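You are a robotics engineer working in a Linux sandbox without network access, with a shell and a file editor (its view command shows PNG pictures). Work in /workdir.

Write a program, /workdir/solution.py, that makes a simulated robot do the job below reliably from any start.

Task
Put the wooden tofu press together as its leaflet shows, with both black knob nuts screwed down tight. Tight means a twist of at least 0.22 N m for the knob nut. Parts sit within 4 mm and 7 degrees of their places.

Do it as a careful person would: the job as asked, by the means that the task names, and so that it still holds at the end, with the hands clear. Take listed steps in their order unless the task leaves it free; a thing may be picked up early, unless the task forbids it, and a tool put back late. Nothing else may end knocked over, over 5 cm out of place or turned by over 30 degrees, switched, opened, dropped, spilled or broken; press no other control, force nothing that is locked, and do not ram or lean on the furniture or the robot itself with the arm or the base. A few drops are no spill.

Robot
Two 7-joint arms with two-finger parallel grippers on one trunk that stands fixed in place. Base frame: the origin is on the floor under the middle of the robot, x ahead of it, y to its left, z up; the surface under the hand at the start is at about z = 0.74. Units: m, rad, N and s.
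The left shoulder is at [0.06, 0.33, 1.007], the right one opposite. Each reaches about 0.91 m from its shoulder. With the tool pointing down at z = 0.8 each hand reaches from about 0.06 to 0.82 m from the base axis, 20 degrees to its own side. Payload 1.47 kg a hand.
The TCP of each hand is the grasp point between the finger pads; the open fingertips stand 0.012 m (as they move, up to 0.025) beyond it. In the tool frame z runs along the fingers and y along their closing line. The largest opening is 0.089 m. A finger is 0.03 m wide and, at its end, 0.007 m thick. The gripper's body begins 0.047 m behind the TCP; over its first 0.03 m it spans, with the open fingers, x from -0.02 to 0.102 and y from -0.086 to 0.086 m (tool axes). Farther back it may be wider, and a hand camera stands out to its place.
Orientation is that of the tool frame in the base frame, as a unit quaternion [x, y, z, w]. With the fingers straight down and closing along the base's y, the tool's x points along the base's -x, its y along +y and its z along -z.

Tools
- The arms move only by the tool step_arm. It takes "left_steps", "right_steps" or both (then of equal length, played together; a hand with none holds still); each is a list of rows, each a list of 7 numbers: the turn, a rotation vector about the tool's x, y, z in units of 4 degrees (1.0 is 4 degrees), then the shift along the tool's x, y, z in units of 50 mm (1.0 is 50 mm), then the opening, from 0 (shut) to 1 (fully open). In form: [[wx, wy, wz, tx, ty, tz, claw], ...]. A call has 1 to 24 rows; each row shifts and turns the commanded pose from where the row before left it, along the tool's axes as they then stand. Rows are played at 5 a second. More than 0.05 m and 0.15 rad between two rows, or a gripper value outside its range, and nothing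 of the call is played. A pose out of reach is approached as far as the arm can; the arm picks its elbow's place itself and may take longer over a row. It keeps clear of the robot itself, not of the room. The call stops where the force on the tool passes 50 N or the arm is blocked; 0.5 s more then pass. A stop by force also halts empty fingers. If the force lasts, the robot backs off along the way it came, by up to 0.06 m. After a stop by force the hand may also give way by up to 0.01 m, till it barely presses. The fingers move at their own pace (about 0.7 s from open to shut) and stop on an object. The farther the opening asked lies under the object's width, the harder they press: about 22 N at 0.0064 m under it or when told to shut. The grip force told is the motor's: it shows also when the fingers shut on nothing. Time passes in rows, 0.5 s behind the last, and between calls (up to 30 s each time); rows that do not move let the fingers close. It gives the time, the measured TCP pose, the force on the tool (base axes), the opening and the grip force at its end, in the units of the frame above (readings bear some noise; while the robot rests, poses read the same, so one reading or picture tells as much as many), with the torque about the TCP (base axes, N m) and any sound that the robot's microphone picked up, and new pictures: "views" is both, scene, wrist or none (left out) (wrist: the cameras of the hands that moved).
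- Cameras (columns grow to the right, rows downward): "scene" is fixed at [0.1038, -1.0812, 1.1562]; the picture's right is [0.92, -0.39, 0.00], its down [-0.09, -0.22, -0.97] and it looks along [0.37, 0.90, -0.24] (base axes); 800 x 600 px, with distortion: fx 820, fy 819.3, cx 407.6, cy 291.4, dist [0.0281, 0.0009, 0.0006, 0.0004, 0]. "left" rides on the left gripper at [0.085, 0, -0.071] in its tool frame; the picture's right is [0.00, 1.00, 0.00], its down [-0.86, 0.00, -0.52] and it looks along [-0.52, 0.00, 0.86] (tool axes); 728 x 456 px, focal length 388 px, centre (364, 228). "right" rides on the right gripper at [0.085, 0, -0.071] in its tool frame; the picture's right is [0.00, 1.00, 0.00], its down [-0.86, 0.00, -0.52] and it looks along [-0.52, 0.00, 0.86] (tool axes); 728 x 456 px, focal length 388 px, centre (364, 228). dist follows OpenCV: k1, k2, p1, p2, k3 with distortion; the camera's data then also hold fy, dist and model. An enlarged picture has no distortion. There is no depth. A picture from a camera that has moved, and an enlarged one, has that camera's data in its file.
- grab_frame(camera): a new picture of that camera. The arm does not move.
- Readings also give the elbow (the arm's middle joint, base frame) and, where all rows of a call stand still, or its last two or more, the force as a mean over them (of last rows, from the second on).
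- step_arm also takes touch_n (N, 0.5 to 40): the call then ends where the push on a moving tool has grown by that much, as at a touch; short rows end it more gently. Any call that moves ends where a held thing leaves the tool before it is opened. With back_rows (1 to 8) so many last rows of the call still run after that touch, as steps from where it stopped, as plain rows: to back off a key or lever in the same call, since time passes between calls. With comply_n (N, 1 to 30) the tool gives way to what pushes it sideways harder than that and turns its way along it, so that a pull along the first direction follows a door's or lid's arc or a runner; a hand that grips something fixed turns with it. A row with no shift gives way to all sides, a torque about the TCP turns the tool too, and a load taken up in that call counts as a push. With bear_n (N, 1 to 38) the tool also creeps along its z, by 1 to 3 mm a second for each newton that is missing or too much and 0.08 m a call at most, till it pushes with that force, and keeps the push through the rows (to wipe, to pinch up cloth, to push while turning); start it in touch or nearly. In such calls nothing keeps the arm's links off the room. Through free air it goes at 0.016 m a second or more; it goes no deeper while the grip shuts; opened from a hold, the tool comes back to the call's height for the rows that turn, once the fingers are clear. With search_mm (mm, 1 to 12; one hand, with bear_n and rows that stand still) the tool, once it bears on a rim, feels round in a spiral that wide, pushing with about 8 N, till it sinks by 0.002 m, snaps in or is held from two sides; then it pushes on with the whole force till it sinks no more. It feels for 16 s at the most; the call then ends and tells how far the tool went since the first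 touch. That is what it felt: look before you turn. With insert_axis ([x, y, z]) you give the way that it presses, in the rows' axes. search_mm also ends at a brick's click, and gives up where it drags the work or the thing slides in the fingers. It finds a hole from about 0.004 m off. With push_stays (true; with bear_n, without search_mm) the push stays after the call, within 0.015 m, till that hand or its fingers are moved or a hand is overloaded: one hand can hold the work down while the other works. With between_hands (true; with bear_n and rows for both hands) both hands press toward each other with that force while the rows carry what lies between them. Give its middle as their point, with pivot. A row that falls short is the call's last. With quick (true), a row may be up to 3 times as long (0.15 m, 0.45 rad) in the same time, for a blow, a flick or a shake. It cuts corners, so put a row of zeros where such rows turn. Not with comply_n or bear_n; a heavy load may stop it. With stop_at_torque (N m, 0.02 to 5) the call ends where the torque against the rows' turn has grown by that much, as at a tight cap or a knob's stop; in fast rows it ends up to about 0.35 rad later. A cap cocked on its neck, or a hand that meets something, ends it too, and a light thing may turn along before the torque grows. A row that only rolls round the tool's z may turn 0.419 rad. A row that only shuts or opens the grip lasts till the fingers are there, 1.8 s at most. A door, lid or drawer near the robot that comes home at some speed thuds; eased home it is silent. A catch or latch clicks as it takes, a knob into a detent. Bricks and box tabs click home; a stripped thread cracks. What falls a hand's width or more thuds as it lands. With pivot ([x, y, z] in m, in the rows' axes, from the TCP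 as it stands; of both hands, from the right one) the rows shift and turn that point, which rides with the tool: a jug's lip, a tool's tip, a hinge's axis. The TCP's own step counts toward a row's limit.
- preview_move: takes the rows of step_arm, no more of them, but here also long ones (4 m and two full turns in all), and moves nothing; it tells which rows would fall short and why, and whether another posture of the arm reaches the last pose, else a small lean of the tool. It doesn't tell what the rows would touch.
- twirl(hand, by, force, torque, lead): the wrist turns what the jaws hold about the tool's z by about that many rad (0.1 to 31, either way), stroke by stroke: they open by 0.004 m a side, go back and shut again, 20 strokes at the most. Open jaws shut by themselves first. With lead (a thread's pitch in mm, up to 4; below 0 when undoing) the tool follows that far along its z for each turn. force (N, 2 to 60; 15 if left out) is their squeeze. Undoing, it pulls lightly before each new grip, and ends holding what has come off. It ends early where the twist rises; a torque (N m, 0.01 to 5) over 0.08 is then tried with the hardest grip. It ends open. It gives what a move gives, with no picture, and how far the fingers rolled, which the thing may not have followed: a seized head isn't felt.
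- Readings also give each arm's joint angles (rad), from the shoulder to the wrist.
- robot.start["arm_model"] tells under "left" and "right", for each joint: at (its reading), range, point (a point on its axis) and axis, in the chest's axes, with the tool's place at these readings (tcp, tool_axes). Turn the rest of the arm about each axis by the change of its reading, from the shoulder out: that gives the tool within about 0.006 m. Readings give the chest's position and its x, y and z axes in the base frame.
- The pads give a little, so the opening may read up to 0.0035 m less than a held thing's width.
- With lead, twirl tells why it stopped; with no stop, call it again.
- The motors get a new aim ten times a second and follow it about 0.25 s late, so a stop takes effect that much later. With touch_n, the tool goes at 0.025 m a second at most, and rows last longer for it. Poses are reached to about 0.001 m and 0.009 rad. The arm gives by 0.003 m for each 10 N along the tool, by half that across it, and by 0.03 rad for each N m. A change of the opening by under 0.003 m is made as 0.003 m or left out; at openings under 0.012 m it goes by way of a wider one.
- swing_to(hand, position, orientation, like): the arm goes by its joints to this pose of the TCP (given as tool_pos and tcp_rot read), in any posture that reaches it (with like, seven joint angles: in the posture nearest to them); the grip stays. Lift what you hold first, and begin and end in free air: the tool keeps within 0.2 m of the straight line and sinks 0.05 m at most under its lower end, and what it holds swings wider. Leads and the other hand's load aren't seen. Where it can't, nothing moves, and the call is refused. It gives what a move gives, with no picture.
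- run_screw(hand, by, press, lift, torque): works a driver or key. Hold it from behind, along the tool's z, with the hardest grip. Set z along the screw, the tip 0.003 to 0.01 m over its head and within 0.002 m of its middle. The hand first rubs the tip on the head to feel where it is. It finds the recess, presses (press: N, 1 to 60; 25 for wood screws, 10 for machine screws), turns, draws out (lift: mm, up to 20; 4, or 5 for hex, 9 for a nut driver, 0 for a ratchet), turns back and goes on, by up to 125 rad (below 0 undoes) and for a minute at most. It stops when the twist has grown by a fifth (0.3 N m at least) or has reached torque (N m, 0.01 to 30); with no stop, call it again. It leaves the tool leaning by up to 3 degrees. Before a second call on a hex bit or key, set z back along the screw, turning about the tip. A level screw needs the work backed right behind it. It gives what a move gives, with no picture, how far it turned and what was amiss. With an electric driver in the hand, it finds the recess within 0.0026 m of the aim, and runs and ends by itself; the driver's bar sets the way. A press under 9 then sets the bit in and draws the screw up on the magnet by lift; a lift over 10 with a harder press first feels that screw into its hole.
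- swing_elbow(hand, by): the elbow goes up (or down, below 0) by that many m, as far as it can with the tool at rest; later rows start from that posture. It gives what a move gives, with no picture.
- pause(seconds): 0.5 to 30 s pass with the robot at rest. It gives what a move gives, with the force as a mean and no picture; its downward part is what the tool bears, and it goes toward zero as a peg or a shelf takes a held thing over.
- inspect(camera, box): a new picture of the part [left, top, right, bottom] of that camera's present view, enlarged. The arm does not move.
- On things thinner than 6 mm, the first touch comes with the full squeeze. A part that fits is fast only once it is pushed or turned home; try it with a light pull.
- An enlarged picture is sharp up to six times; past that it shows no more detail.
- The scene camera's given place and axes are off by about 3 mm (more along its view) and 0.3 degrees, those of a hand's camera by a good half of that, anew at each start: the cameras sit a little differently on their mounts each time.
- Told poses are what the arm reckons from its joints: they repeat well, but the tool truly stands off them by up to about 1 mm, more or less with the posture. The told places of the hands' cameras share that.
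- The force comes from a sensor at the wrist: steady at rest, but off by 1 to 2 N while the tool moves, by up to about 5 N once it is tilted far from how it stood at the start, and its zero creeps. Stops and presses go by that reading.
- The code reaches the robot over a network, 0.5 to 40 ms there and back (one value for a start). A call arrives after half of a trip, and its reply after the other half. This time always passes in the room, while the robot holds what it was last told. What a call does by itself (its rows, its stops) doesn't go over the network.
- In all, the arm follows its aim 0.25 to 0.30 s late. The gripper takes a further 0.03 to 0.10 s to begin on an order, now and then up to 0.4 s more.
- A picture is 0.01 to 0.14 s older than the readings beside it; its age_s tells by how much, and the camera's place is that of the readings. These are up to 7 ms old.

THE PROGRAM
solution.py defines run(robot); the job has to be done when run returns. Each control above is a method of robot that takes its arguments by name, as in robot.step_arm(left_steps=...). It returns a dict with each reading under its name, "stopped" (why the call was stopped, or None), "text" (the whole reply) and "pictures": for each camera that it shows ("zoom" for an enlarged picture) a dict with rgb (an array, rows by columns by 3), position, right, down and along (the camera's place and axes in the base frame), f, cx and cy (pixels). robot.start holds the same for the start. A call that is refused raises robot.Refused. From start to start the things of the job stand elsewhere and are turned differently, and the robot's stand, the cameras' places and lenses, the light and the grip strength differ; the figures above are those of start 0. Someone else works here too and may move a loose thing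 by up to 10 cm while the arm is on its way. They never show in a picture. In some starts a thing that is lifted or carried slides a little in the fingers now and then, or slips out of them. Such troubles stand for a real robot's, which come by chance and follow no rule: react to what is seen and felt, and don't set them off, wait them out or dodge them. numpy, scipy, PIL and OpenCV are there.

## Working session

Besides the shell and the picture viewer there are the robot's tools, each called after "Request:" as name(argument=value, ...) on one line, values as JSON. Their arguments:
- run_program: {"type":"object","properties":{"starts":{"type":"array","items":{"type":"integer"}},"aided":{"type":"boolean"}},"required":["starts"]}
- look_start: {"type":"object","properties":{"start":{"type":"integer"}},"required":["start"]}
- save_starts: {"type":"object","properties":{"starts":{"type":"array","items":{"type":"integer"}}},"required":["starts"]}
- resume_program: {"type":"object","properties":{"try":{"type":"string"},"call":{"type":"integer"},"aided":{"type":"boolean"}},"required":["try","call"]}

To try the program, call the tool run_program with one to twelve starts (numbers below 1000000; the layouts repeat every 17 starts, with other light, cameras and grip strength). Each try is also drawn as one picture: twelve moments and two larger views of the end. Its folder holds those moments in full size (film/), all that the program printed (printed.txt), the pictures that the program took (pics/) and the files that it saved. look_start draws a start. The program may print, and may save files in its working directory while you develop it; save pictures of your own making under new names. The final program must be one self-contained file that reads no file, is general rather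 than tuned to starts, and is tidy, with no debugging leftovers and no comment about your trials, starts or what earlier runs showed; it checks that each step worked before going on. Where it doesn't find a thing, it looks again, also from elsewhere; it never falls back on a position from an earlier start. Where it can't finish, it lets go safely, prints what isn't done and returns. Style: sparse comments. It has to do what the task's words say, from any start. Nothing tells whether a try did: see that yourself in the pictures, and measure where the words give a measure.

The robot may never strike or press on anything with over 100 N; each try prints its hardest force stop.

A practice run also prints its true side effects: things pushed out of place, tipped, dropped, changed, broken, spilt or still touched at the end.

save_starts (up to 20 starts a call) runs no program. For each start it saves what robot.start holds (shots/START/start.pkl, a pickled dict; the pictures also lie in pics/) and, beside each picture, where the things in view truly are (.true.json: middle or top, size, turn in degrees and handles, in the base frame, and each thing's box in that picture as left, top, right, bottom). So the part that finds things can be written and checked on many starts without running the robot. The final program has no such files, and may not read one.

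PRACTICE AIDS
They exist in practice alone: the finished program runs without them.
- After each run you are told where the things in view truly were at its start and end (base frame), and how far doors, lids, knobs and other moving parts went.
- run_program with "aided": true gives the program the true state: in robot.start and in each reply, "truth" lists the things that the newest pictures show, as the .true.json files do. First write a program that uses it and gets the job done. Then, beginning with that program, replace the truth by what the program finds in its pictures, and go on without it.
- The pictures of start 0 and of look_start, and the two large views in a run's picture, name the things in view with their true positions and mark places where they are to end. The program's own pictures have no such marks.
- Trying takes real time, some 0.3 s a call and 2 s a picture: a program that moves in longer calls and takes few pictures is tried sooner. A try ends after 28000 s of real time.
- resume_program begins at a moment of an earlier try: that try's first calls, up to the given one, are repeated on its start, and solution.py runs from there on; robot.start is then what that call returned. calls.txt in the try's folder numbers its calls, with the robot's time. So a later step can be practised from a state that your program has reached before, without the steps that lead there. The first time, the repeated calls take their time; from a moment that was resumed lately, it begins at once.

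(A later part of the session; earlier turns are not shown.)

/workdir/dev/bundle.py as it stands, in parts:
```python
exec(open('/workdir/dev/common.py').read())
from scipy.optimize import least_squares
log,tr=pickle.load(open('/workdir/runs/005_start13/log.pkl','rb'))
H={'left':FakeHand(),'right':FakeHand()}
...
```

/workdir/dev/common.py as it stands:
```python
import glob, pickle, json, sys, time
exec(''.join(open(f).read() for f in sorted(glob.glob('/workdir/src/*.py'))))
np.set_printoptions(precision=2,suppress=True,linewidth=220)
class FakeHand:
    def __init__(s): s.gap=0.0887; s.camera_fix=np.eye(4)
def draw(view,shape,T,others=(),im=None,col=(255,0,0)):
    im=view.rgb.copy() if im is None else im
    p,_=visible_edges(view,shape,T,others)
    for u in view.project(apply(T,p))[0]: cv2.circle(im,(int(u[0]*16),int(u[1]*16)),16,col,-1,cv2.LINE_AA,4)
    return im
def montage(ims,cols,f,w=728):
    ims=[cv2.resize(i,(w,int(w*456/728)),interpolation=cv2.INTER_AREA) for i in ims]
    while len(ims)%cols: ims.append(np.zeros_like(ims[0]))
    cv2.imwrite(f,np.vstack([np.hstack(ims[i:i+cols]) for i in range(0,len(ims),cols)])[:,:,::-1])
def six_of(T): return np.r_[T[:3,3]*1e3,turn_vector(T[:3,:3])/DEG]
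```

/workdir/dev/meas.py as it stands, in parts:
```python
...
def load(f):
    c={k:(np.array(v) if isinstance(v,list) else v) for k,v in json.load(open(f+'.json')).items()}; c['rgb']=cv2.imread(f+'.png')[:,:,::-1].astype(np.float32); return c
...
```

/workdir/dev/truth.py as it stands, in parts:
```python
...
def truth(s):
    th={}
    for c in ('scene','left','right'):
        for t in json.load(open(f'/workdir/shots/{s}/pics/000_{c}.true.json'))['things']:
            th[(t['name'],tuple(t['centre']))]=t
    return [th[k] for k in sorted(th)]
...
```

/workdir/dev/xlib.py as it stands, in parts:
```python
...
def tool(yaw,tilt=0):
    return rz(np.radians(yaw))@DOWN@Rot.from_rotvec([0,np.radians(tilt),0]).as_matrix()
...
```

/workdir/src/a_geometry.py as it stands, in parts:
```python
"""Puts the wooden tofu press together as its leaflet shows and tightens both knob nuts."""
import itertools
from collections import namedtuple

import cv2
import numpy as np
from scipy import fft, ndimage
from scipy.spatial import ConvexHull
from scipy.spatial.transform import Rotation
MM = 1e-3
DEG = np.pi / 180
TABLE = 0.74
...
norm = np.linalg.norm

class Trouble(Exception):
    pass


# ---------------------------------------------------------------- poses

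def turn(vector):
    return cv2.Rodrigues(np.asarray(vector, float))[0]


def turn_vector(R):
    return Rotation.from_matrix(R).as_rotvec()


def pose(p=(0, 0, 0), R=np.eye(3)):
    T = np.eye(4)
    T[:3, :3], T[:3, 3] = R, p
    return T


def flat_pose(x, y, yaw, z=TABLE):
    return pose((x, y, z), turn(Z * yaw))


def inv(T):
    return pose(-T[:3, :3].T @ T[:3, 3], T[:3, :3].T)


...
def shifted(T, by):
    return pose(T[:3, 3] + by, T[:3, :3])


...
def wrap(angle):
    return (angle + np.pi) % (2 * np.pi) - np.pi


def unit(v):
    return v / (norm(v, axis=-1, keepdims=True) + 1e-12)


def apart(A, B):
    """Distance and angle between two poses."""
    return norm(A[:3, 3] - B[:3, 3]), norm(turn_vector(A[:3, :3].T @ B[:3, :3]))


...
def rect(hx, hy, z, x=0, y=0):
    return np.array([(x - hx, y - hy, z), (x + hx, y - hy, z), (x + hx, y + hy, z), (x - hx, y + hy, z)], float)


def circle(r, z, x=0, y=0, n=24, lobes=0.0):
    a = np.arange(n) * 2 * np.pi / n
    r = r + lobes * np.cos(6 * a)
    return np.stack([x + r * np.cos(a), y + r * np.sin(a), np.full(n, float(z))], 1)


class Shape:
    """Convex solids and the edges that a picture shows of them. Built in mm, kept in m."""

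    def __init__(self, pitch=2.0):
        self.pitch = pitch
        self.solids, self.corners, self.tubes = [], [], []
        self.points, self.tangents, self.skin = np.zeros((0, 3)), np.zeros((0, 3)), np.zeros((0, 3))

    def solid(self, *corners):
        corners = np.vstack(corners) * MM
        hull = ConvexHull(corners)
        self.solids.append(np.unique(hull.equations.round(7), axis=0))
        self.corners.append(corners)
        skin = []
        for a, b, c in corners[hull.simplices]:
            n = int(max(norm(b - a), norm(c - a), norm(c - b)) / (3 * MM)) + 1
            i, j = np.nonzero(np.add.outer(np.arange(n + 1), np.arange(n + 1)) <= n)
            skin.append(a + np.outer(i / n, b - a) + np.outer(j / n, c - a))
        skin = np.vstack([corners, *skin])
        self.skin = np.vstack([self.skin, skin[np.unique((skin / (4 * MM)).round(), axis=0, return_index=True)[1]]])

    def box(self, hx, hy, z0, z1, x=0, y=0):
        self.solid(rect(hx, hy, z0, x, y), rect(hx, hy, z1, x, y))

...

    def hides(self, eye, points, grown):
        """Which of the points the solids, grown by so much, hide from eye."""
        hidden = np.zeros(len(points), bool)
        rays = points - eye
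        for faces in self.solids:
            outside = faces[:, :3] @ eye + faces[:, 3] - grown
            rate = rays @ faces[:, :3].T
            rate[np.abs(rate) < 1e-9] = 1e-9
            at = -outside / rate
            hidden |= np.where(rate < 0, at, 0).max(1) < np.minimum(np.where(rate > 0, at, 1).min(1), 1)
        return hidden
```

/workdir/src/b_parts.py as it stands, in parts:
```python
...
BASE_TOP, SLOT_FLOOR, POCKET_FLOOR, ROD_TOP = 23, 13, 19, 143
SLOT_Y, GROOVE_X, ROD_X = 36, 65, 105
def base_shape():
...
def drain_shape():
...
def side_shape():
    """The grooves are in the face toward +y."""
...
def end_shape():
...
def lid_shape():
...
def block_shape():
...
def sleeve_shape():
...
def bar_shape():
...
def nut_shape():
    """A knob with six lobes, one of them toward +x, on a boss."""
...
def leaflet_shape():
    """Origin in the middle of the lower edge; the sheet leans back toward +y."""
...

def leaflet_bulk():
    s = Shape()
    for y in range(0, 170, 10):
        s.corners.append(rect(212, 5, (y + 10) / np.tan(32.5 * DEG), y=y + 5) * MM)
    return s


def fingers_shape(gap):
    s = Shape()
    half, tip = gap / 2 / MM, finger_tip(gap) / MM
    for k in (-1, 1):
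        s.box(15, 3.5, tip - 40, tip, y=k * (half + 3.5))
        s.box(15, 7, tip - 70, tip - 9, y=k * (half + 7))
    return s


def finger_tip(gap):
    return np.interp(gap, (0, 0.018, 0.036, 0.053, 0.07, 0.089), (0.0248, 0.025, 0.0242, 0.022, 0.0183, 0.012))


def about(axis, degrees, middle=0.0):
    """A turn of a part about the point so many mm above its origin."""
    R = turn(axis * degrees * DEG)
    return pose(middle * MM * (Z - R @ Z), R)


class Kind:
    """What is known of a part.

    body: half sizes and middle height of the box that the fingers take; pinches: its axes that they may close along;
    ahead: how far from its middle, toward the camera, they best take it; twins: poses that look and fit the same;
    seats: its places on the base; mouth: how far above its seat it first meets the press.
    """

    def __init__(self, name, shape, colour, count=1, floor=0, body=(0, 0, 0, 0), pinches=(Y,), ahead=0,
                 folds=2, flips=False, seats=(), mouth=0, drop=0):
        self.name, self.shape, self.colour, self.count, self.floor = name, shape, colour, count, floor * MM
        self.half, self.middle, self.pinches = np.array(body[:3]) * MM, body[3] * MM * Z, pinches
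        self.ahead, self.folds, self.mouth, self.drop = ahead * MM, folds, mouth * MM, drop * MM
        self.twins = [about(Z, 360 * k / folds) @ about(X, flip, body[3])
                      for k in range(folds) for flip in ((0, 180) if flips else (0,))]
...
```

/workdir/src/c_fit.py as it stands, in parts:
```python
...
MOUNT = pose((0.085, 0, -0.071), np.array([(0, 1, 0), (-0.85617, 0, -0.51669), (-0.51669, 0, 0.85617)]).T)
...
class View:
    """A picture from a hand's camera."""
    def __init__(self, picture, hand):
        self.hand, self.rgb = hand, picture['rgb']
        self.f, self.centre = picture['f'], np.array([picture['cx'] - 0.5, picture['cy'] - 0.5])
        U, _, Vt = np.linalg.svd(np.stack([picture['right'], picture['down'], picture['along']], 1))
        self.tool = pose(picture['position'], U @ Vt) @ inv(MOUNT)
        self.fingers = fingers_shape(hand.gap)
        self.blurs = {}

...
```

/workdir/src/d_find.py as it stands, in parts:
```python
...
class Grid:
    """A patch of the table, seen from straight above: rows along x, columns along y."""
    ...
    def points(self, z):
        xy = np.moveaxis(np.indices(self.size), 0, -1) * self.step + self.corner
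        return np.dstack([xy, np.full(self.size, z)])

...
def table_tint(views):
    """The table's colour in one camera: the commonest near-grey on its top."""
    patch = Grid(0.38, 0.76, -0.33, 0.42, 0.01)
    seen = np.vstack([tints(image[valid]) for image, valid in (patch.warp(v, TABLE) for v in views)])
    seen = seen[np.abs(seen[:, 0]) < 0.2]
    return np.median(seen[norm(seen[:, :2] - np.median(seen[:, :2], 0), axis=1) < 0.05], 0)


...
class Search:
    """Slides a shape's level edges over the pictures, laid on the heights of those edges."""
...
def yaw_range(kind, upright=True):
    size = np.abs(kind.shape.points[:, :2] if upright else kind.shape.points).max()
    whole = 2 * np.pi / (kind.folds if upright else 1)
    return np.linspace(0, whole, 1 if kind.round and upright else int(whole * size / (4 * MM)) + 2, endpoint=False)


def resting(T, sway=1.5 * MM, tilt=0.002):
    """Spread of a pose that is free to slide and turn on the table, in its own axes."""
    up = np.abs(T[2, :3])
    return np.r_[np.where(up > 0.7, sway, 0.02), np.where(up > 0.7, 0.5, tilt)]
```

View /workdir/dev/m.png

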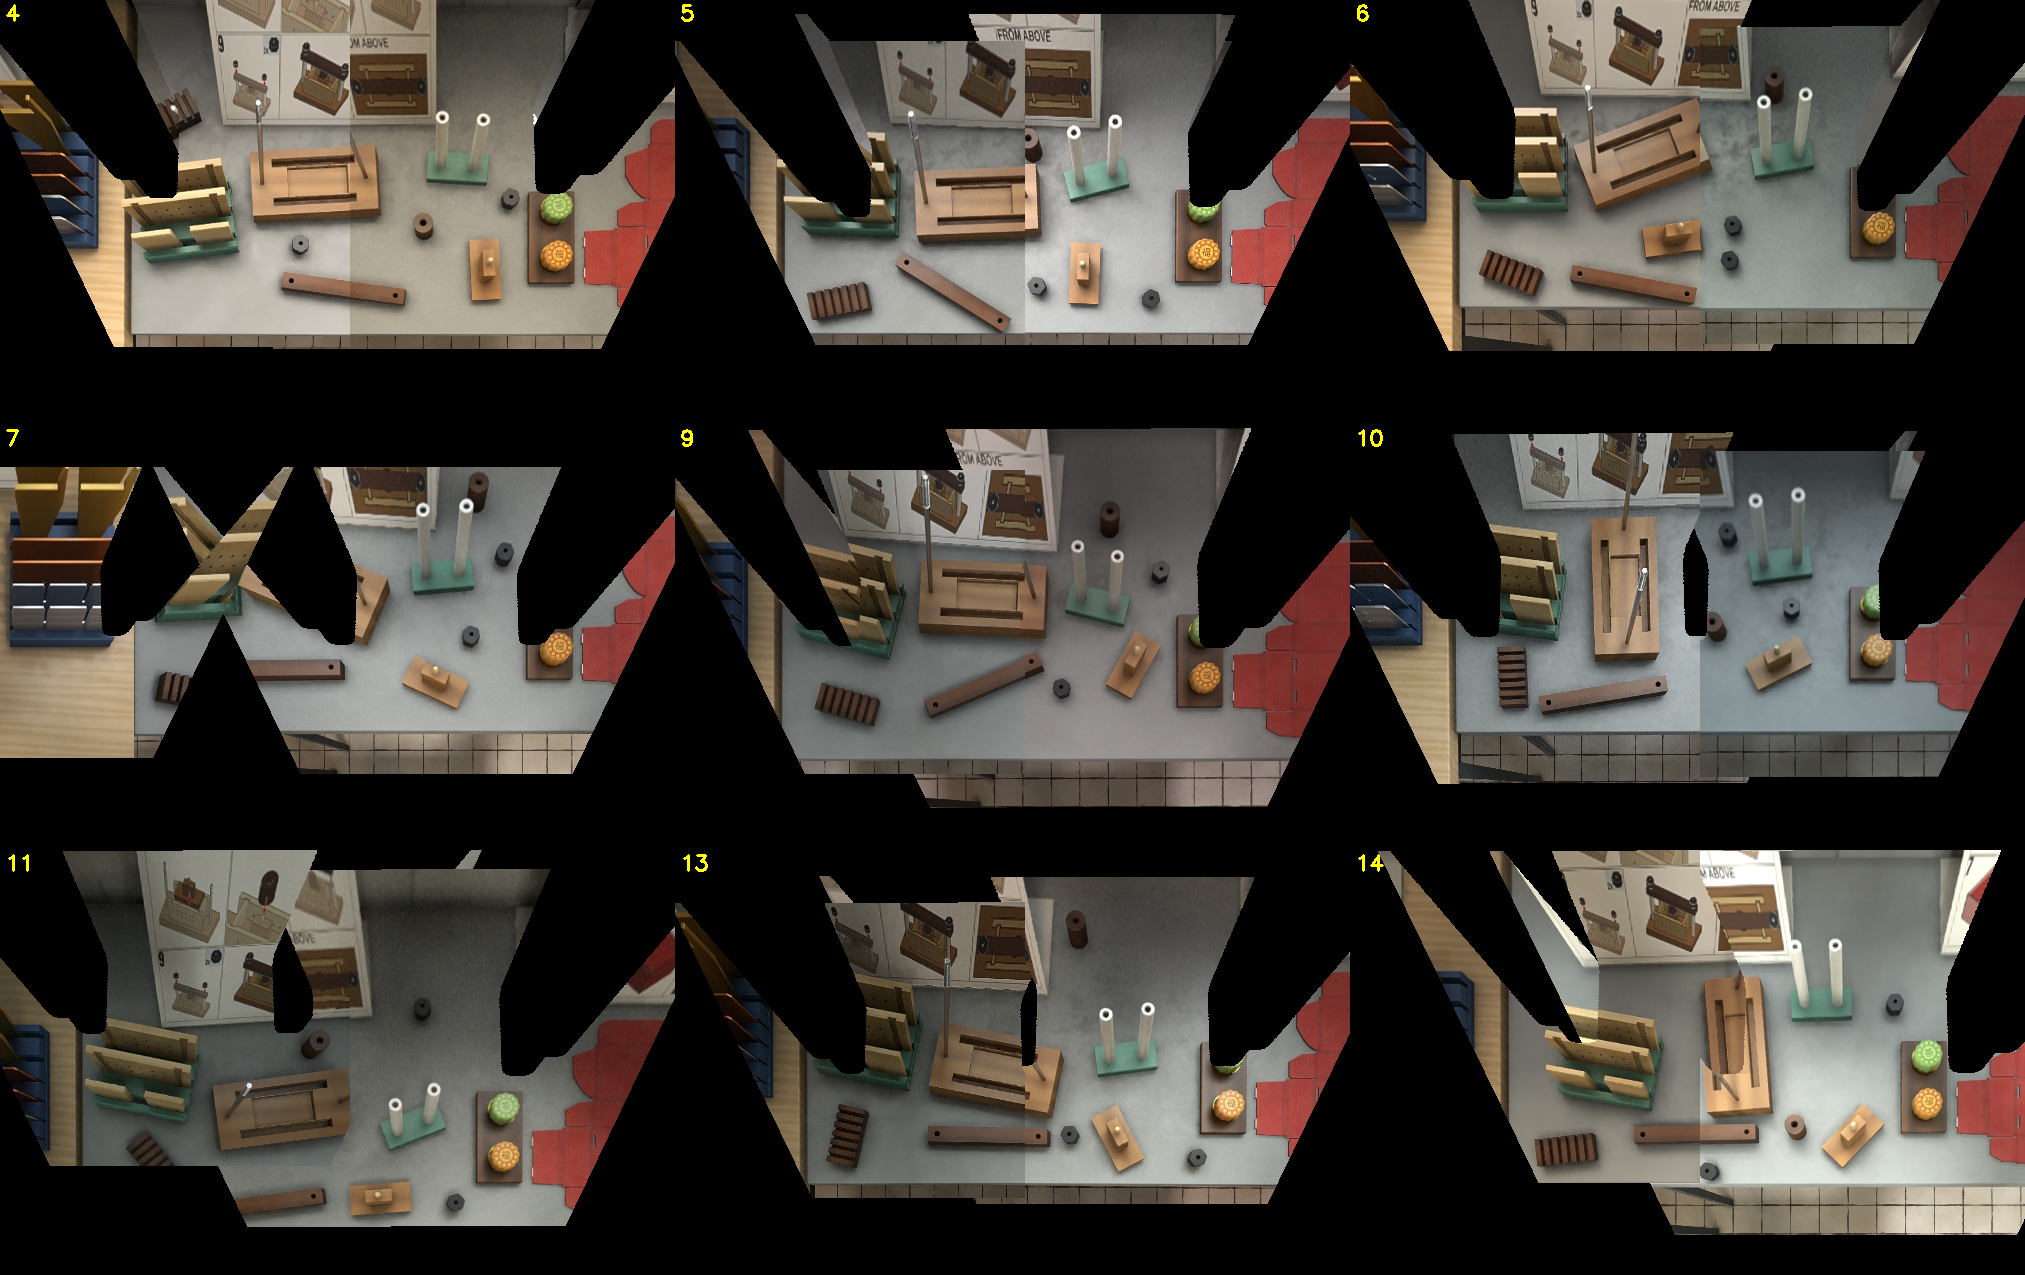

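View /workdir/dev/m2.png

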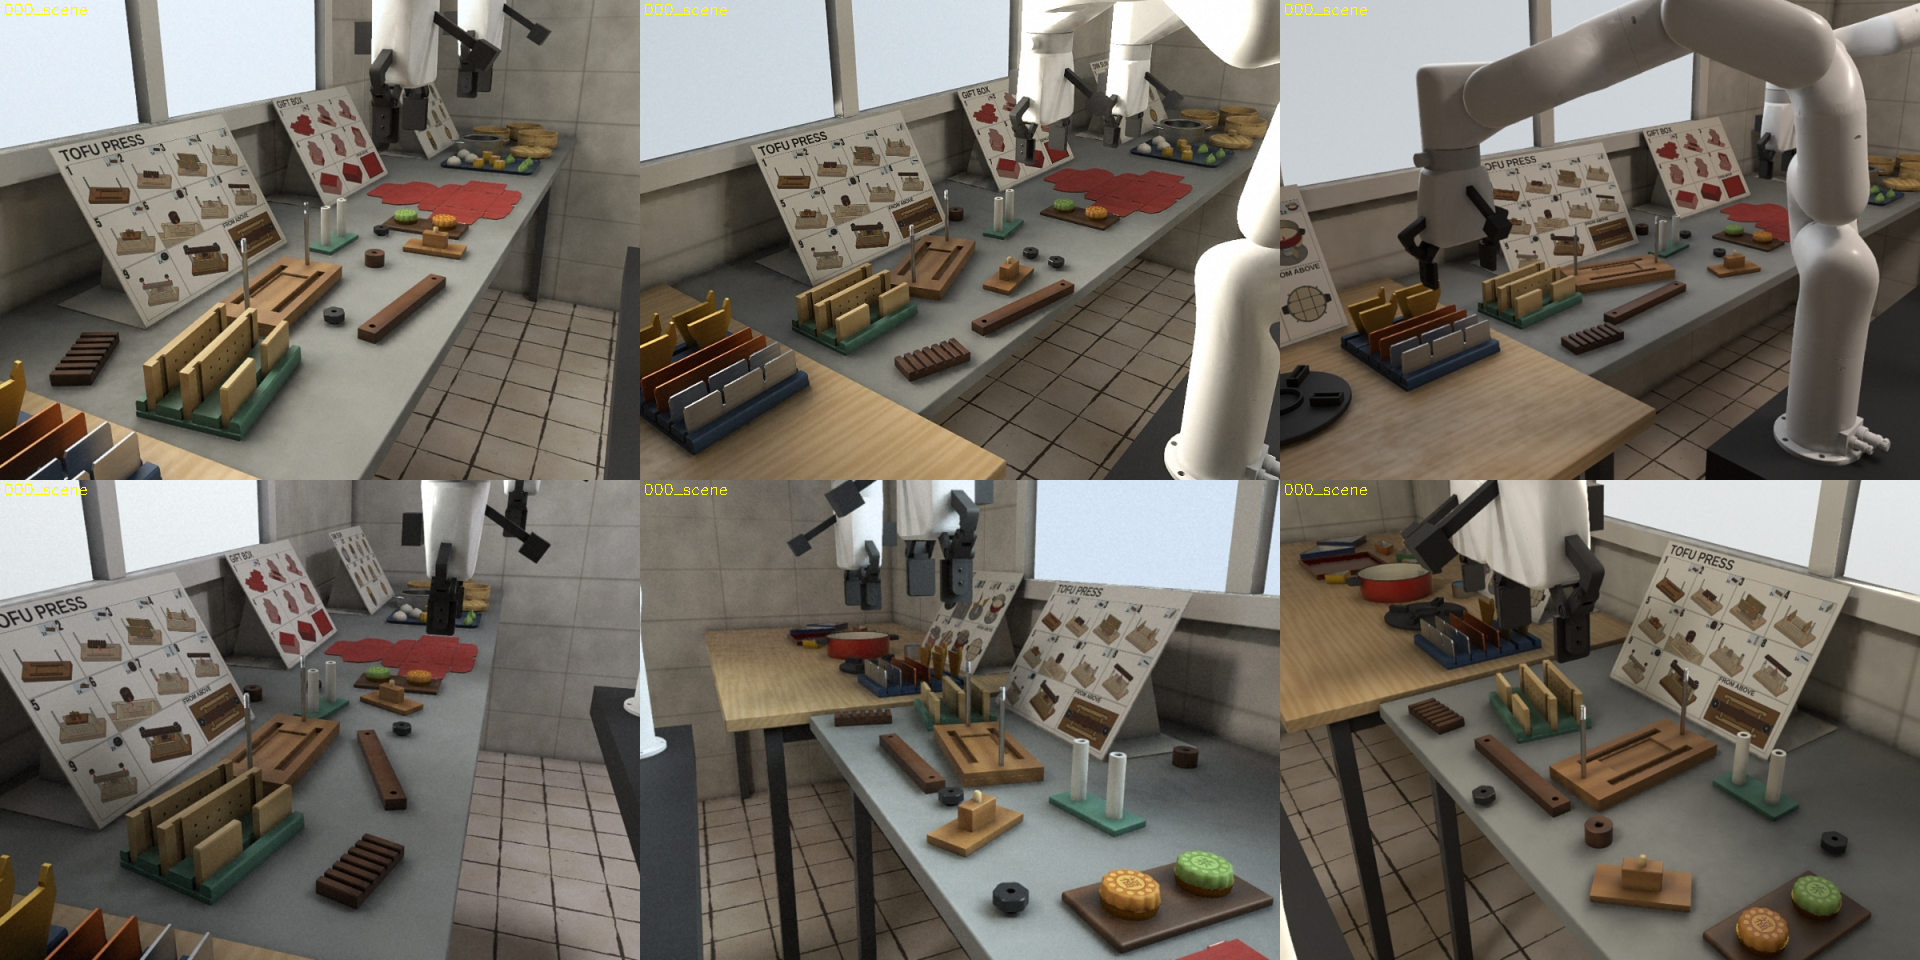

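```bash
cd /workdir && python3 - <<'EOF'
import re
p='src/a_geometry.py'; s=open(p).read()
s=s.replace('''def apart(A, B):''','''def dot(a, b):
    return (a * b).sum(-1)


def between(A, B, step=0.035, turn_step=0.1):
    """Even steps from pose A, which is left out, to pose B."""
    shift, spin = B[:3, 3] - A[:3, 3], turn_vector(B[:3, :3] @ A[:3, :3].T)
    n = int(max(norm(shift) / step, norm(spin) / turn_step)) + 1
    return [pose(A[:3, 3] + s * shift, turn(s * spin) @ A[:3, :3]) for s in np.arange(1, n + 1) / n]


def swung(T, point, vector):
    """T turned about an axis through the point."""
    R = turn(vector)
    return pose(point - R @ point, R) @ T


def apart(A, B):''')
s=s.replace('''    def __init__(self, pitch=2.0):
        self.pitch = pitch
''','''    def __init__(self, pitch=2.0, grain=4.0):
        self.pitch, self.grain = pitch, grain * MM
''')
s=s.replace("/ (3 * MM)) + 1","/ (0.75 * self.grain)) + 1").replace("(skin / (4 * MM)).round()","(skin / self.grain).round()")
s=s.replace('''    def hides(self, eye, points, grown):''','''    def holds(self, points, grown):
        return any(((points @ faces[:, :3].T + faces[:, 3]).max(1) < grown).any() for faces in self.solids)

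    def hides(self, eye, points, grown):''')
s=s.replace("import itertools\nfrom collections import namedtuple\n","import itertools\nfrom collections import namedtuple\nfrom functools import lru_cache\n")
s=s.replace("from scipy.spatial import ConvexHull","from scipy.optimize import least_squares\nfrom scipy.spatial import ConvexHull")
open(p,'w').write(s)

p='src/b_parts.py'; s=open(p).read()
s=s[:s.index('def leaflet_bulk')]+'''def leaflet_bulk():
    s = Shape()
    for y in range(0, 170, 10):
        s.corners.append(rect(212, 5, (y + 10) / np.tan(32.5 * DEG), y=y + 5) * MM)
    return s


def rack_shape():
    """What the drying rack hides of a board that stands in it."""
    s = Shape(grain=50)
    s.box(95, 30, 0, 15)
    return s


def finger_tip(gap):
    return np.interp(gap, (0, 0.018, 0.036, 0.053, 0.07, 0.089), (0.0248, 0.025, 0.0242, 0.022, 0.0183, 0.012))


@lru_cache(None)
def fingers_shape(gap):
    s = Shape(grain=50)
    half, tip = gap / 2 / MM, finger_tip(gap) / MM
    for k in (-1, 1):
        s.box(15, 3.5, tip - 40, tip, y=k * (half + 3.5))
        s.box(15, 7, tip - 70, tip - 9, y=k * (half + 7))
    return s


@lru_cache(None)
def hand_shape(width, gap):
    """All that a hand takes up while its fingers go between gap and width."""
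    s = Shape(grain=3)
    inner, outer, tip = width / 2 / MM + 3, gap / 2 / MM, finger_tip(width) / MM
    for k, (thick, z0, z1) in itertools.product((-1, 1), ((7, tip - 9, tip), (13, -12, tip - 9), (17, -30, -12))):
        s.box(15, (outer + thick - inner) / 2, z0, z1, y=k * (outer + thick + inner) / 2)
    s.grain = 6 * MM
    knuckle = 60 + 0.6 * outer
    for k in (-1, 1):
        s.solid(rect(9, 7, -28, y=k * (outer + 10)), rect(9, 15, -55, y=k * (knuckle - 15)),
                rect(9, 15, -85, y=k * (knuckle - 15)))
    s.solid(rect(24, 50, -47), rect(24, 50, -70), rect(38, 50, -100))
    s.box(12, 17, -113, -76, x=-45)
    s.box(18, 19, -98, -61, x=91)
    s.box(25, 10, -120, -90, x=55)
    s.grain = 20 * MM
    s.solid(circle(52, -100, n=12), circle(62, -300, n=12))
    return s


def about(axis, degrees, middle=0.0):
    """A turn of a part about the point so many mm above its origin."""
    return swung(np.eye(4), middle * MM * Z, axis * degrees * DEG)


class Kind:
    """What is known of a part.

    floor: how high above the table it is laid out; body: half sizes and middle height of the box that the fingers
    take; pinches: the axes that they may close along; twins: poses that look and fit the same; seats: its places on
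    the base; mouth: how far above its seat it first meets the press.
    """

    def __init__(self, name, shape, colour, count=1, floor=0, body=(0, 0, 0, 0), pinches=(Y,), folds=2, flips=False,
                 seats=(), mouth=0):
        self.name, self.shape, self.colour, self.count, self.floor = name, shape, colour, count, floor * MM
        self.half, self.middle, self.pinches = np.array(body[:3]) * MM, body[3] * MM * Z, pinches
        self.folds, self.round, self.mouth = folds, folds > 6, mouth * MM
        self.twins = [about(Z, 360 * k / folds) @ about(X, flip, body[3])
                      for k in range(folds) for flip in ((0, 180) if flips else (0,))]
        self.seats = [flat_pose(x * MM, y * MM, yaw * DEG, z * MM) for x, y, z, yaw in seats]


WOOD, DARK_WOOD, PALE_WOOD = (0.42, -0.01, -0.1), (0.33, -0.05, -0.42), (0.33, 0.04, 0.12)
WHITE, BLACK = (0.02, 0, 0.25), (-0.03, -0.01, -0.5)
BASE = Kind('base', base_shape(), WOOD)
DRAIN = Kind('drain board', drain_shape(), DARK_WOOD, body=(55.5, 25.5, 9, 9), pinches=(Y, Z),
             seats=[(0, 0, POCKET_FLOOR, 0)], mouth=4)
SIDE = Kind('side board', side_shape(), PALE_WOOD, 2, floor=8, body=(85, 6, 31, 31), pinches=(Y, Z), folds=1,
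            seats=[(0, -SLOT_Y, SLOT_FLOOR, 0), (0, SLOT_Y, SLOT_FLOOR, 180)], mouth=10)
END = Kind('end board', end_shape(), PALE_WOOD, 2, floor=8, body=(33.5, 5, 26, 26), pinches=(Y, X, Z), flips=True,
           seats=[(k * GROOVE_X, 0, BASE_TOP, 90) for k in (-1, 1)], mouth=52)
LID = Kind('lid', lid_shape(), WOOD, body=(24, 11, 15, 25), pinches=(Y, X), seats=[(0, 0, 37, 0)], mouth=38)
BLOCK = Kind('pressing block', block_shape(), DARK_WOOD, body=(19, 19, 13, 13), folds=24, flips=True,
             seats=[(0, 0, 77, 0)], mouth=14)
SLEEVE = Kind('sleeve', sleeve_shape(), WHITE, 2, floor=10, body=(10, 10, 40.5, 40.5), folds=24, flips=True,
              seats=[(k * ROD_X, 0, BASE_TOP, 0) for k in (-1, 1)], mouth=120)
BAR = Kind('cross bar', bar_shape(), DARK_WOOD, body=(122, 15, 9, 9), pinches=(Y, Z), flips=True,
           seats=[(0, 0, 104, 0)], mouth=39)
NUT = Kind('knob nut', nut_shape(), BLACK, 2, body=(17, 15.4, 6, 12), pinches=(Y, X), folds=6,
           seats=[(k * ROD_X, 0, 130, 0) for k in (-1, 1)], mouth=13)
LEAFLET = Kind('leaflet', leaflet_shape(), None, folds=1)
LEAFLET_BULK, RACK = leaflet_bulk(), rack_shape()
STEPS = (DRAIN, SIDE, END, LID, BLOCK, SLEEVE, BAR, NUT)

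'''
open(p,'w').write(s)
p='src/c_fit.py'; s=open(p).read()
s=s.replace("fingers_shape(hand.gap)","fingers_shape(round(hand.gap, 3))")
open(p,'w').write(s)
EOF
cat > src/e_hand.py <<'EOF'

# ---------------------------------------------------------------- the arms

WIDEST = 0.0887
WRIST_BACK, WRIST_OFFSET, REACH, ROLL, STEEPEST = 0.2468, 0.076, 0.642, 2.7, 56 * DEG


def tool_axes(heading, tilt=0.0):
    """The tool with its camera toward heading and its fingers tilted from straight down that way."""
    return turn(Z * heading) @ turn(-Y * tilt) @ np.diag([1.0, -1, -1])


class Hand:
    def __init__(self, robot, side):
        self.robot, self.side, start = robot, side, robot.start
        model = start['arm_model'][side]
        self.shoulder = np.array(start['chest position']) + np.array(model['point'][0]) @ np.array(start['chest axes'])
        self.outward = np.sign(model['point'][0][1])
        self.spin = np.sign(np.dot(model['axis'][6], model['tool_axes'][2]))
        self.camera_fix, self.bias, self.table_tint = np.eye(4), np.zeros(3), np.zeros(3)
        self.opening, self.load, self.grip = WIDEST, None, None
        self.read(start)

    def read(self, reply):
        told = {key[len(self.side) + 1:]: value for key, value in reply.items() if key.startswith(self.side)}
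        self.T = pose(told['tool_pos'] + self.bias, Rotation.from_quat(told['tcp_rot']).as_matrix())
        self.gap, self.joints = told['finger_gap'], told['joint angles']
        self.force, self.torque = np.array(told.get('mean force', told['force'])), np.array(told['ft_torque'])

    def wrist(self, T):
        """For tool poses: the wrist as seen from the shoulder, the way that it offsets the tool, and the roll."""
        ahead, camera = T[..., :3, 2], T[..., :3, 0]
        back = T[..., :3, 3] - WRIST_BACK * ahead - self.shoulder
        out = unit(back * (1, 1, 0))
        out = unit(out - dot(out, ahead)[..., None] * ahead)
        return back - WRIST_OFFSET * out, out, np.arctan2(dot(np.cross(out, camera), ahead), dot(out, camera))

    def strain(self, T):
        """How awkward tool poses are for this arm; infinite where it can't take them."""
        wrist, _, roll = self.wrist(T)
        reach, tilt = norm(wrist, axis=-1), np.arccos(np.clip(-T[..., 2, 2], -1, 1))
        cost = (np.square(tilt / (30 * DEG)) + np.square(np.maximum(reach - 0.6, 0) / 0.028)
                + np.square(np.maximum(np.abs(roll) - 2, 0) / 0.5) + np.square(np.maximum(0.3 - reach, 0) / 0.05))
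        across = np.maximum(-self.outward * T[..., 1, 3] - 0.1, 0)
        able = (reach < REACH) & (np.abs(roll) < ROLL) & (tilt < STEEPEST)
        return np.where(able, cost + np.square(across / 0.15), np.inf)

    def within_reach(self, T):
        wrist = self.wrist(T)[0]
        over = norm(wrist[:2]) - np.sqrt(max(REACH ** 2 - wrist[2] ** 2, 0.01))
        return shifted(T, -max(over, 0) * unit(wrist * (1, 1, 0)))

    def crossing(self, goal, height, inward):
        """Level way from above the tool to above goal; the last joint never turns past its end."""
        joint = self.spin * self.joints[6]
        first, last = joint + wrap(self.wrist(self.T)[2] - joint), self.wrist(goal)[2]
        shift, tip = goal[:3, 3] - self.T[:3, 3], goal[:3, 2] - self.T[:3, 2]
        n = int(max((norm(shift[:2]) + 2 * inward) / 0.015, (abs(last - first) + norm(tip)) / 0.08)) + 2
        way = []
        for s in np.linspace(0, 1, n):
            T = np.eye(4)
            T[:3, 3] = (self.T[:3, 3] + s * shift) * (1, 1, 0) + height * Z - inward * min(1, 4 * s, 4 - 4 * s) * X
            T[:3, 2] = unit(self.T[:3, 2] + s * tip)
            T[:3, 0] = turn(T[:3, 2] * (first + s * (last - first))) @ self.wrist(T)[1]
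            T[:3, 1] = np.cross(T[:3, 2], T[:3, 0])
            way.append(self.within_reach(T))
        return way

    def play(self, poses, **options):
        """Leads the tool through the poses. Gives why it stopped, or None."""
        steps = [inv(A) @ B for A, B in zip([self.T, *poses], poses)]
        rows = [[*map(float, np.r_[turn_vector(S[:3, :3]) / (4 * DEG), S[:3, 3] / 0.05, self.opening / WIDEST])]
                for S in steps]
        for first in range(0, len(rows), 24):
            reply = self.robot.step_arm(**{self.side + '_steps': rows[first:first + 24]}, **options)
            self.read(reply)
            if self.load and self.gap < self.grip.width - 5 * MM:
                raise Dropped(f'the {self.load.kind.name} slipped out of the fingers')
            if reply['stopped']:
                return reply['stopped']
        return None

    def follow(self, way):
        poses = [self.T]
        for T, after in zip(way, way[1:] + [None]):
            if after is None or np.greater(apart(poses[-1], after), (0.032, 0.11)).any():
                poses += between(poses[-1], T, 0.04, 0.13)
        stopped = self.play(poses[1:])
        if np.greater(apart(self.T, way[-1]), (5 * MM, 2 * DEG)).any():
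            raise Trouble(f'the {self.side} arm did not get through ({stopped})')

    def go(self, T):
        self.follow([T])

    def feel(self, by, force=5, step=2 * MM):
        """Shifts the tool slowly until it touches something. Gives whether it did."""
        return self.play(between(self.T, shifted(self.T, by), step), touch_n=force) is not None

    def open(self, opening):
        self.opening = float(np.clip(opening, 0, WIDEST))
        self.play([self.T])

    def rest(self, seconds=0.5):
        self.read(self.robot.pause(seconds=seconds))

    def look(self):
        self.rest()
        view = View(self.robot.grab_frame(camera=self.side)['pictures'][self.side], self)
        self.bias = self.bias + view.tool[:3, 3] - self.T[:3, 3]
        self.T = view.tool
        return view

    def eye_on(self, point, distance, heading, tilt):
        """The tool's pose that has the point a little above the middle of the picture, clear of the fingers."""
        R = tool_axes(heading, tilt)
        return pose(point - R @ apply(MOUNT, distance * unit(np.array([0, -0.15, 1]))), R)

EOF
sed -i 's/^class Trouble(Exception):\n    pass//' src/a_geometry.py && python3 - <<'EOF'
p='/workdir/src/a_geometry.py'; s=open(p).read()
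s=s.replace('''class Trouble(Exception):
    pass
''','''class Trouble(Exception):
    pass


class Dropped(Trouble):
    pass
''')
open(p,'w').write(s)
EOF
cat > src/f_plan.py <<'EOF'

# ---------------------------------------------------------------- planning grips and ways

MAP = Grid(0.1, 1.1, -0.75, 0.8)
MARGINS = ((2, 2, 5.0), (4, 3, 1.6), (8, 4, 0.5), (14, 5, 0.0))  # mm sideways, mm downward, cost
CLUTTER_HEIGHT, LIFT, HOVER, PLAY = 34 * MM, 32 * MM, 10 * MM, 6 * MM
Grip = namedtuple('Grip', 'T width gap cost')
Plan = namedtuple('Plan', 'cost hand grip start lean goal')


class Heights:
    """How high things stand on each place of the table, grown by each of the margins."""

    def __init__(self, shapes, clutter):
        top = np.full(MAP.size, TABLE, np.float32)
        for corners in sorted((apply(T, c) for shape, T in shapes for c in shape.corners), key=lambda c: c[:, 2].max()):
            outline = np.rint((corners[:, 1::-1] - MAP.corner[::-1]) / MAP.step * 8).astype(np.int32)
            cv2.fillConvexPoly(top, cv2.convexHull(outline), corners[:, 2].max(), shift=3)
        self.grown = np.stack([cv2.dilate(top, cv2.getStructuringElement(cv2.MORPH_ELLIPSE, (wide + 1,) * 2))
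                               + high * MM for wide, high, _ in MARGINS], -1)
        self.clutter = TABLE + CLUTTER_HEIGHT * clutter

    def cost(self, points):
        """How tight the room is round the points; infinite where they would hit something."""
        cells = MAP.cells(points)
        clear = (points[:, 2, None] > self.grown[cells]).all(0).sum()
        return MARGINS[clear - 1][2] + 4 * (points[:, 2] < self.clutter[cells]).any() if clear else np.inf

    def lack(self, points, margin):
        """How far the points would have to rise to be clear."""
        cells = MAP.cells(points)
        return (np.maximum(self.grown[(*cells, margin)], self.clutter[cells] * (margin == -1)) - points[:, 2]).max()


@lru_cache(None)
def grips(kind):
    """Ways to take a part: the tool's pose in the part's axes, and how poor a hold that is."""
    pad = np.array(list(itertools.product(np.arange(-14, 15, 2), [0], np.arange(-33, 0, 2)))) * MM
    ends = kind.middle + kind.half * np.array(list(itertools.product((-1, 1), repeat=3)))
    found = []
    for pinch, sign, entry, way in itertools.product(kind.pinches, (-1, 1), (X, Y, Z), (-1, 1)):
        if entry @ pinch or (sign < 0 and kind.folds > 1 and not pinch[2]):
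            continue
        width, side = round(2 * kind.half @ pinch, 4), np.abs(np.cross(pinch, entry))
        face = kind.half * (1 - pinch) + pinch
        if kind.folds > 2:
            face[:2] = np.where(pinch[:2], 1, 7.5 * MM if kind is NUT and pinch[1] else 2.5 * MM)
        deepest, room = 2 * kind.half @ entry, face @ side
        depths = [d * MM for d in (7, 10, 13, 18, 24, 32) if d * MM < deepest + 2 * MM]
        shifts = [s * MM for s in (0, 6, -6, 14, -14, 22, -22, 32, -32, 46, -46, 60, -60) if abs(s) * MM < room + 4 * MM]
        for tilt, depth, shift in itertools.product(np.arange(-55, 56, 5) * DEG, depths, shifts):
            ahead = way * entry * np.cos(tilt) + side * np.sin(tilt)
            R = np.stack([np.cross(sign * pinch, ahead), sign * pinch, ahead], 1)
            tip = way * entry * (depth - deepest / 2) + side * shift
            touched = (np.abs(tip + pad @ R.T) <= face).all(1)
            if touched.sum() < 8:
                continue
            patch = pad[touched]
            centre = patch.mean(0)
            T = pose(kind.middle + tip - finger_tip(width) * ahead, R)
            unseen = max(((ends - T[:3, 3]) @ R[:, 0]).max() - 0.078, 0)
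            cost = (np.square(6 * MM / norm(patch - centre, axis=1).mean()) + np.square(centre[0] / (7 * MM))
                    + np.square((tip + R @ centre) @ side / (55 * MM)) + np.square(9 * MM / depth)
                    + min(unseen / (3 * MM), 6) + 2 * (kind is NUT and pinch[0]))
            found.append(Grip(T, width, min(width + 2 * PLAY, WIDEST), cost))
    return found


def leaned(T, lean):
    """The tool's pose leaned sideways about its fingertips, and the way up from there."""
    level = unit(np.cross(T[:3, 1], Z))
    return swung(T, apply(T, 0.02 * Z), level * lean), turn(level * lean) @ Z


def best_plan(kind, T, goals, rise, heights, hands, avoided, bound=np.inf):
    """The best grip that takes a part from pose T to one of the goals, coming down on that from so high."""
    choices = grips(kind)
    G, own = np.array([g.T for g in choices]), np.array([g.cost for g in choices])
    starts = np.array([T @ twin for twin in kind.twins])
    goals, best = np.array(goals), Plan(bound, *[None] * 5)

    def strains(hand, poses, up):
        high = poses.copy()
        high[..., :3, 3] += up
        cost = np.maximum(hand.strain(poses), hand.strain(high)) + np.where(np.abs(poses[..., 2, 1]) > 0.3, np.inf, 0)
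        for other, failed in avoided:
            near = norm(poses[..., :3, 3] - failed[:3, 3], axis=-1) < 0.04
            cost += 3 * ((other is hand) & near & ((poses[..., :3, :3] * failed[:3, :3]).sum((-1, -2)) > 2.85))
        return cost

    def cheapest(costs, poses, skin, most):
        found = (most, None)
        for k in np.argsort(costs):
            if costs[k] >= found[0]:
                break
            found = min(found, (costs[k] + heights.cost(apply(poses[k], skin)), k), key=lambda f: f[0])
        return found

    usable = np.flatnonzero(((starts[:, 2, :3] @ G[:, :3, 2].T).min(0) < -np.cos(STEEPEST))
                            & ((goals[:, 2, :3] @ G[:, :3, 2].T).min(0) < -np.cos(STEEPEST)))
    taking, leaving = starts @ G[usable, None], goals @ G[usable, None]
    for hand in hands:
        leave = strains(hand, leaving, rise * Z)
        for lean, extra in ((0, 0), (4, 3), (-4, 3), (7, 5), (-7, 5)):
            tilt = Rotation.from_rotvec(unit(np.cross(taking[..., :3, 1], Z)).reshape(-1, 3) * lean * DEG)
            tilt = tilt.as_matrix().reshape(taking.shape[:2] + (3, 3))
            poses = taking.copy()
            poses[..., :3, :3] = tilt @ taking[..., :3, :3]
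            poses[..., :3, 3] += 0.02 * (taking[..., :3, 2] - poses[..., :3, 2])
            take = strains(hand, poses, LIFT * tilt[..., 2]) + extra
            least = own[usable] + take.min(1, initial=np.inf) + leave.min(1, initial=np.inf)
            for i in np.argsort(least):
                if least[i] >= best.cost:
                    break
                grip = choices[usable[i]]
                shape = hand_shape(grip.width, grip.gap)
                last, b = cheapest(leave[i], leaving[i], shape.skin, best.cost - grip.cost - take[i].min())
                first, a = cheapest(take[i], poses[i], shape.skin, best.cost - grip.cost - last)
                if a is not None and b is not None and not shape.holds(apply(inv(grip.T), kind.shape.skin), 1.5 * MM):
                    best = Plan(grip.cost + first + last, hand, grip, starts[a], lean * DEG, goals[b])
    return best if best.hand else None


def best_way(hand, goal, heights):
    """Up, across and down to goal, as low as leaves room for the hand and its load."""
    skin = hand_shape(round(hand.gap, 2), round(hand.gap, 2)).skin[::2]
    if hand.load:
        skin = np.vstack([skin, apply(inv(hand.grip.T), hand.load.kind.shape.skin[::2])])
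    low, best = max(hand.T[2, 3], goal[2, 3]), (np.inf, None)
    for inward in (0, 0.07, 0.15):
        height = low
        while height + inward / 2 < min(best[0], 1.2):
            across = hand.crossing(goal, height, inward)
            lack = max(heights.lack(apply(T, skin), -1) for T in across) + 12 * MM
            if lack > MM:
                height += max(min(lack, 0.04), 5 * MM)
                continue
            up, down = ([hand.within_reach(shifted(T, z * Z)) for z in np.arange(0.01, height - T[2, 3], 0.01)]
                        for T in (hand.T, goal))
            if all(heights.lack(apply(T, skin), 0) < 0 for T in up[2:] + down[2:]):
                best = (height + inward / 2, [up + across[:1], across[1:], down[::-1] + [goal]])
            break
    if best[1] is None:
        raise Trouble(f'no free way for the {hand.side} hand')
    return best[1]

EOF
cat > dev/plan0.py <<'EOF'
exec(open('/workdir/dev/common.py').read())
sys.path.insert(0,'/workdir/dev'); from truth import truth
key={'tofu press base':BASE,'ribbed drain board':DRAIN,'grooved side board':SIDE,'end board':END,'pressing lid':LID,'round pressing block':BLOCK,'stop sleeve':SLEEVE,'cross bar':BAR,'knob nut':NUT}
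class R: pass
t0=time.time()
for k in STEPS: print(k.name,len(grips(k)),end='; ')
print(time.time()-t0, len(hand_shape(0.012,0.024).skin))
for s in map(int,sys.argv[1:]):
    r=R(); r.start=pickle.load(open(f'/workdir/shots/{s}/start.pkl','rb')); hands=[Hand(r,h) for h in('left','right')]
    W=[[key[t['name']],flat_pose(*t['centre'][:2],t['yaw']*DEG+(np.pi if key[t['name']] is SIDE else np.pi/6 if key[t['name']] is NUT else 0),t['foot_top_z'][0]),None] for t in truth(s) if t['name'] in key]
    B=[w for w in W if w[0] is BASE][0][1]
    far=apply(B,BASE.shape.skin)[:,0].max(); leaf=flat_pose(far+.03,B[1,3]+.03,-np.pi/2)
    out=[]; t0=time.time()
    for kind in STEPS:
        free=list(range(kind.count))
        for w in [w for w in W if w[0] is kind]:
            H=Heights([(v[0].shape,v[1]) for v in W if v is not w]+[(LEAFLET_BULK,leaf)],np.zeros(MAP.size))
            tw=[about(Z,a) for a in range(0,360,15)] if kind is NUT else kind.twins
            goals=[B@kind.seats[i]@t for i in free for t in tw]
            p=best_plan(kind,w[1],goals,kind.mouth+HOVER,H,hands,[])
            if p is None: out.append(f'{kind.name[:5]}:NONE'); i=free[0]; w[1]=B@kind.seats[i]
            else:
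                i=min(free,key=lambda i:norm(apply(B@kind.seats[i],kind.middle)-apply(p.goal,kind.middle))); w[1]=p.goal
                Tt=p.start@p.grip.T
                out.append(f"{kind.name[:5]}:{p.hand.side[0]}{p.cost:.0f}/t{np.arccos(-Tt[2,2])/DEG:.0f}"+(f'L{p.lean/DEG:.0f}' if p.lean else ''))
            free.remove(i)
    print(s,' '.join(out),f'{time.time()-t0:.0f}s')
EOF
python3 dev/plan0.py $(seq 0 16)
```

```text
drain board 12788; side board 17308; end board 9116; lid 5000; pressing block 1260; sleeve 2262; cross bar 11944; knob nut 1738; 5.248460292816162 3856
0 drain:l3/t0 side :l1/t10 side :l1/t10 end b:l4/t30 end b:l4/t30 lid:r1/t5 press:r2/t5 sleev:r3/t5 sleev:r4/t30 cross:l2/t0 knob :r3/t5 knob :r6/t20 7s
1 drain:l3/t0 side :l1/t10 side :l2/t15 end b:l4/t25 end b:l4/t30 lid:r1/t0 press:r2/t0 sleev:r3/t5 sleev:r3/t15 cross:r2/t0 knob :l3/t5 knob :r4/t15 9s
2 drain:l3/t0 side :l1/t10 side :l1/t10 end b:l4/t30 end b:l5/t25 lid:l1/t0 press:l2/t0 sleev:r3/t5 sleev:r4/t30 cross:l2/t0 knob :r3/t5 knob :l3/t5 8s
3 drain:l3/t0 side :l1/t10 side :l1/t10 end b:l4/t30 end b:l4/t30 lid:l1/t0 press:l2/t0 sleev:r3/t5 sleev:l3/t10 cross:l2/t0 knob :r3/t5 knob :r7/t35 16s
4 drain:NONE side :l1/t10 side :l1/t10 end b:l4/t25 end b:l4/t25 lid:r2/t15 press:l2/t10 sleev:r3/t10 sleev:r5/t30 cross:l2/t0 knob :l3/t5 knob :r3/t5 11s
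5 drain:l3/t0 side :l1/t10 side :l1/t10 end b:l4/t30 end b:l5/t30 lid:l1/t0 press:NONE sleev:r3/t5 sleev:r5/t30 cross:l2/t0 knob :r3/t5 knob :l3/t5 80s
6 drain:l3/t5 side :l1/t10 side :l2/t10 end b:l4/t25 end b:l4/t25 lid:l1/t5 press:r6/t30 sleev:r4/t30 sleev:r6/t35 cross:l2/t5 knob :l3/t5 knob :l5/t20 8s
7 drain:l4/t0 side :l1/t10 side :NONE end b:l4/t30 end b:l4/t30 lid:l1/t5 press:r6/t30 sleev:r3/t5 sleev:r6/t40 cross:r4/t10 knob :r3/t5 knob :r8/t35 7s
8 drain:l3/t0 side :l1/t10 side :l1/t10 end b:l4/t25 end b:l4/t30 lid:r1/t5 press:l2/t0 sleev:r3/t5 sleev:r4/t20 cross:l2/t0 knob :l3/t5 knob :r3/t5 9s
9 drain:l3/t0 side :l1/t10 side :l2/t10 end b:l4/t25 end b:l5/t30 lid:r3/t20 press:r4/t30 sleev:r3/t10 sleev:l4/t20 cross:l2/t0 knob :l3/t5 knob :r3/t10 7s
10 drain:l3/t10 side :l1/t10 side :l1/t10 end b:l4/t25 end b:l5/t30 lid:l2/t10 press:l2/t0 sleev:r3/t15 sleev:l9/t45 cross:l2/t10 knob :r3/t10 knob :l9/t35 7s
11 drain:l3/t0 side :l1/t10 side :l1/t0 end b:l4/t25 end b:l4/t25 lid:l1/t0 press:NONE sleev:r3/t5 sleev:l3/t5 cross:l2/t5 knob :r3/t10 knob :r5/t15 94s
12 drain:l3/t0 side :l1/t10 side :l1/t10 end b:l4/t30 end b:l4/t30 lid:r1/t10 press:r2/t10 sleev:r3/t5 sleev:r4/t25 cross:l2/t0 knob :r3/t5 knob :r5/t20 9s
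13 drain:l3/t0 side :l1/t10 side :l1/t5 end b:l4/t30 end b:l4/t30 lid:r1/t0 press:NONE sleev:r3/t5 sleev:r4/t20 cross:l2/t0 knob :r3/t5 knob :l3/t5 34s
14 drain:l3/t5 side :l1/t10 side :l1/t20 end b:l4/t25 end b:l5/t30 lid:r1/t0 press:r2/t0 sleev:r3/t5 sleev:r4/t20 cross:r2/t5 knob :l3/t5 knob :r4/t15 9s
15 drain:l3/t0 side :l1/t10 side :l1/t10 end b:l4/t25 end b:l4/t25 lid:l1/t0 press:r3/t15 sleev:r3/t15 sleev:l4/t30 cross:l2/t0 knob :r3/t10 knob :l3/t5 22s
16 drain:l4/t0 side :l1/t10 side :NONE end b:l4/t30 end b:l4/t30 lid:l2/t10 press:l2/t10 sleev:r3/t5 sleev:l5/t25 cross:r3/t10 knob :r3/t5 knob :r7/t35 6s<string>:904: RuntimeWarning: invalid value encountered in scalar subtract
```

```bash
cd /workdir && python3 - <<'EOF'
p='/workdir/src/e_hand.py'; s=open(p).read()
s=s[:s.index('    def eye_on')]+'''    def facing(self, point, distance, tilt=0.0, roll=0.0):
        """The tool's pose that has the point a little above the middle of the picture, clear of the fingers."""
        out = point - self.shoulder
        R = turn(Z * np.arctan2(out[1], out[0])) @ turn(-Y * tilt) @ np.diag([1.0, -1, -1]) @ turn(Z * roll)
        return pose(point - R @ apply(MOUNT, distance * unit(np.array([0, -0.15, 1]))), R)

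'''
s=s[:s.index('def tool_axes')]+s[s.index('class Hand'):]
open(p,'w').write(s)
p='/workdir/src/f_plan.py'; s=open(p).read()
s=s.replace('''                first, a = cheapest(take[i], poses[i], shape.skin, best.cost - grip.cost - last)
                if a is not None and b is not None and not''','''                if b is None:
                    continue
                first, a = cheapest(take[i], poses[i], shape.skin, best.cost - grip.cost - last)
                if a is not None and not''')
open(p,'w').write(s)
EOF
cat > dev/survey_job.py <<'EOF'
import pickle
def run(robot):
    hands=[Hand(robot,s) for s in('left','right')]; out=[]
    H=Heights([],np.zeros(MAP.size))
    def travel(hand,goal):
        for leg in best_way(hand,goal,H): hand.follow(leg)
    def park(hand): travel(hand,hand.facing(np.array([0.34,0.54*hand.outward,TABLE]),0.46))
    def keep(v,name): out.append((name,v.hand.side,dict(rgb=v.rgb,f=v.f,centre=v.centre,tool=v.tool),v.hand.gap,v.hand.joints)); return v
    for hand in hands: hand.go(shifted(hand.T,max(1.06-hand.T[2,3],0)*Z))
    views=[]
    for hand in hands:
        mine=[]
        for x in (0.52,0.78):
            travel(hand,hand.facing(np.array([x,0.03+0.24*hand.outward,TABLE]),0.42,31*DEG)); mine.append(keep(hand.look(),'wide'))
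        hand.table_tint=table_tint(mine); views+=mine; park(hand)
    S=Search(views,WORK)
    fs=[fit(BASE.shape,T,views,loose=resting(T)) for _,T in S.best(BASE,pose(TABLE*Z),yaw_range(BASE),3)]
    B=max(fs,key=lambda f:f.score).T; print([round(f.score,2) for f in fs],B[:3,3])
    for hand in hands:
        for roll in (-135,-45,45,135):
            c=[hand.facing(apply(B,0.02*Z),0.31,t*DEG,roll*DEG) for t in range(0,40,5)]
            goal=min(c,key=hand.strain); travel(hand,goal); keep(hand.look(),'cal'); print(hand.side,roll,hand.strain(goal),np.round(hand.joints,2),np.round(apart(hand.T,goal),4),np.round(hand.bias*1e3,1))
        park(hand)
    pickle.dump(out,open('views.pkl','wb'))
EOF
cat src/*.py dev/survey_job.py > solution.py
```

```text
(no output)
```

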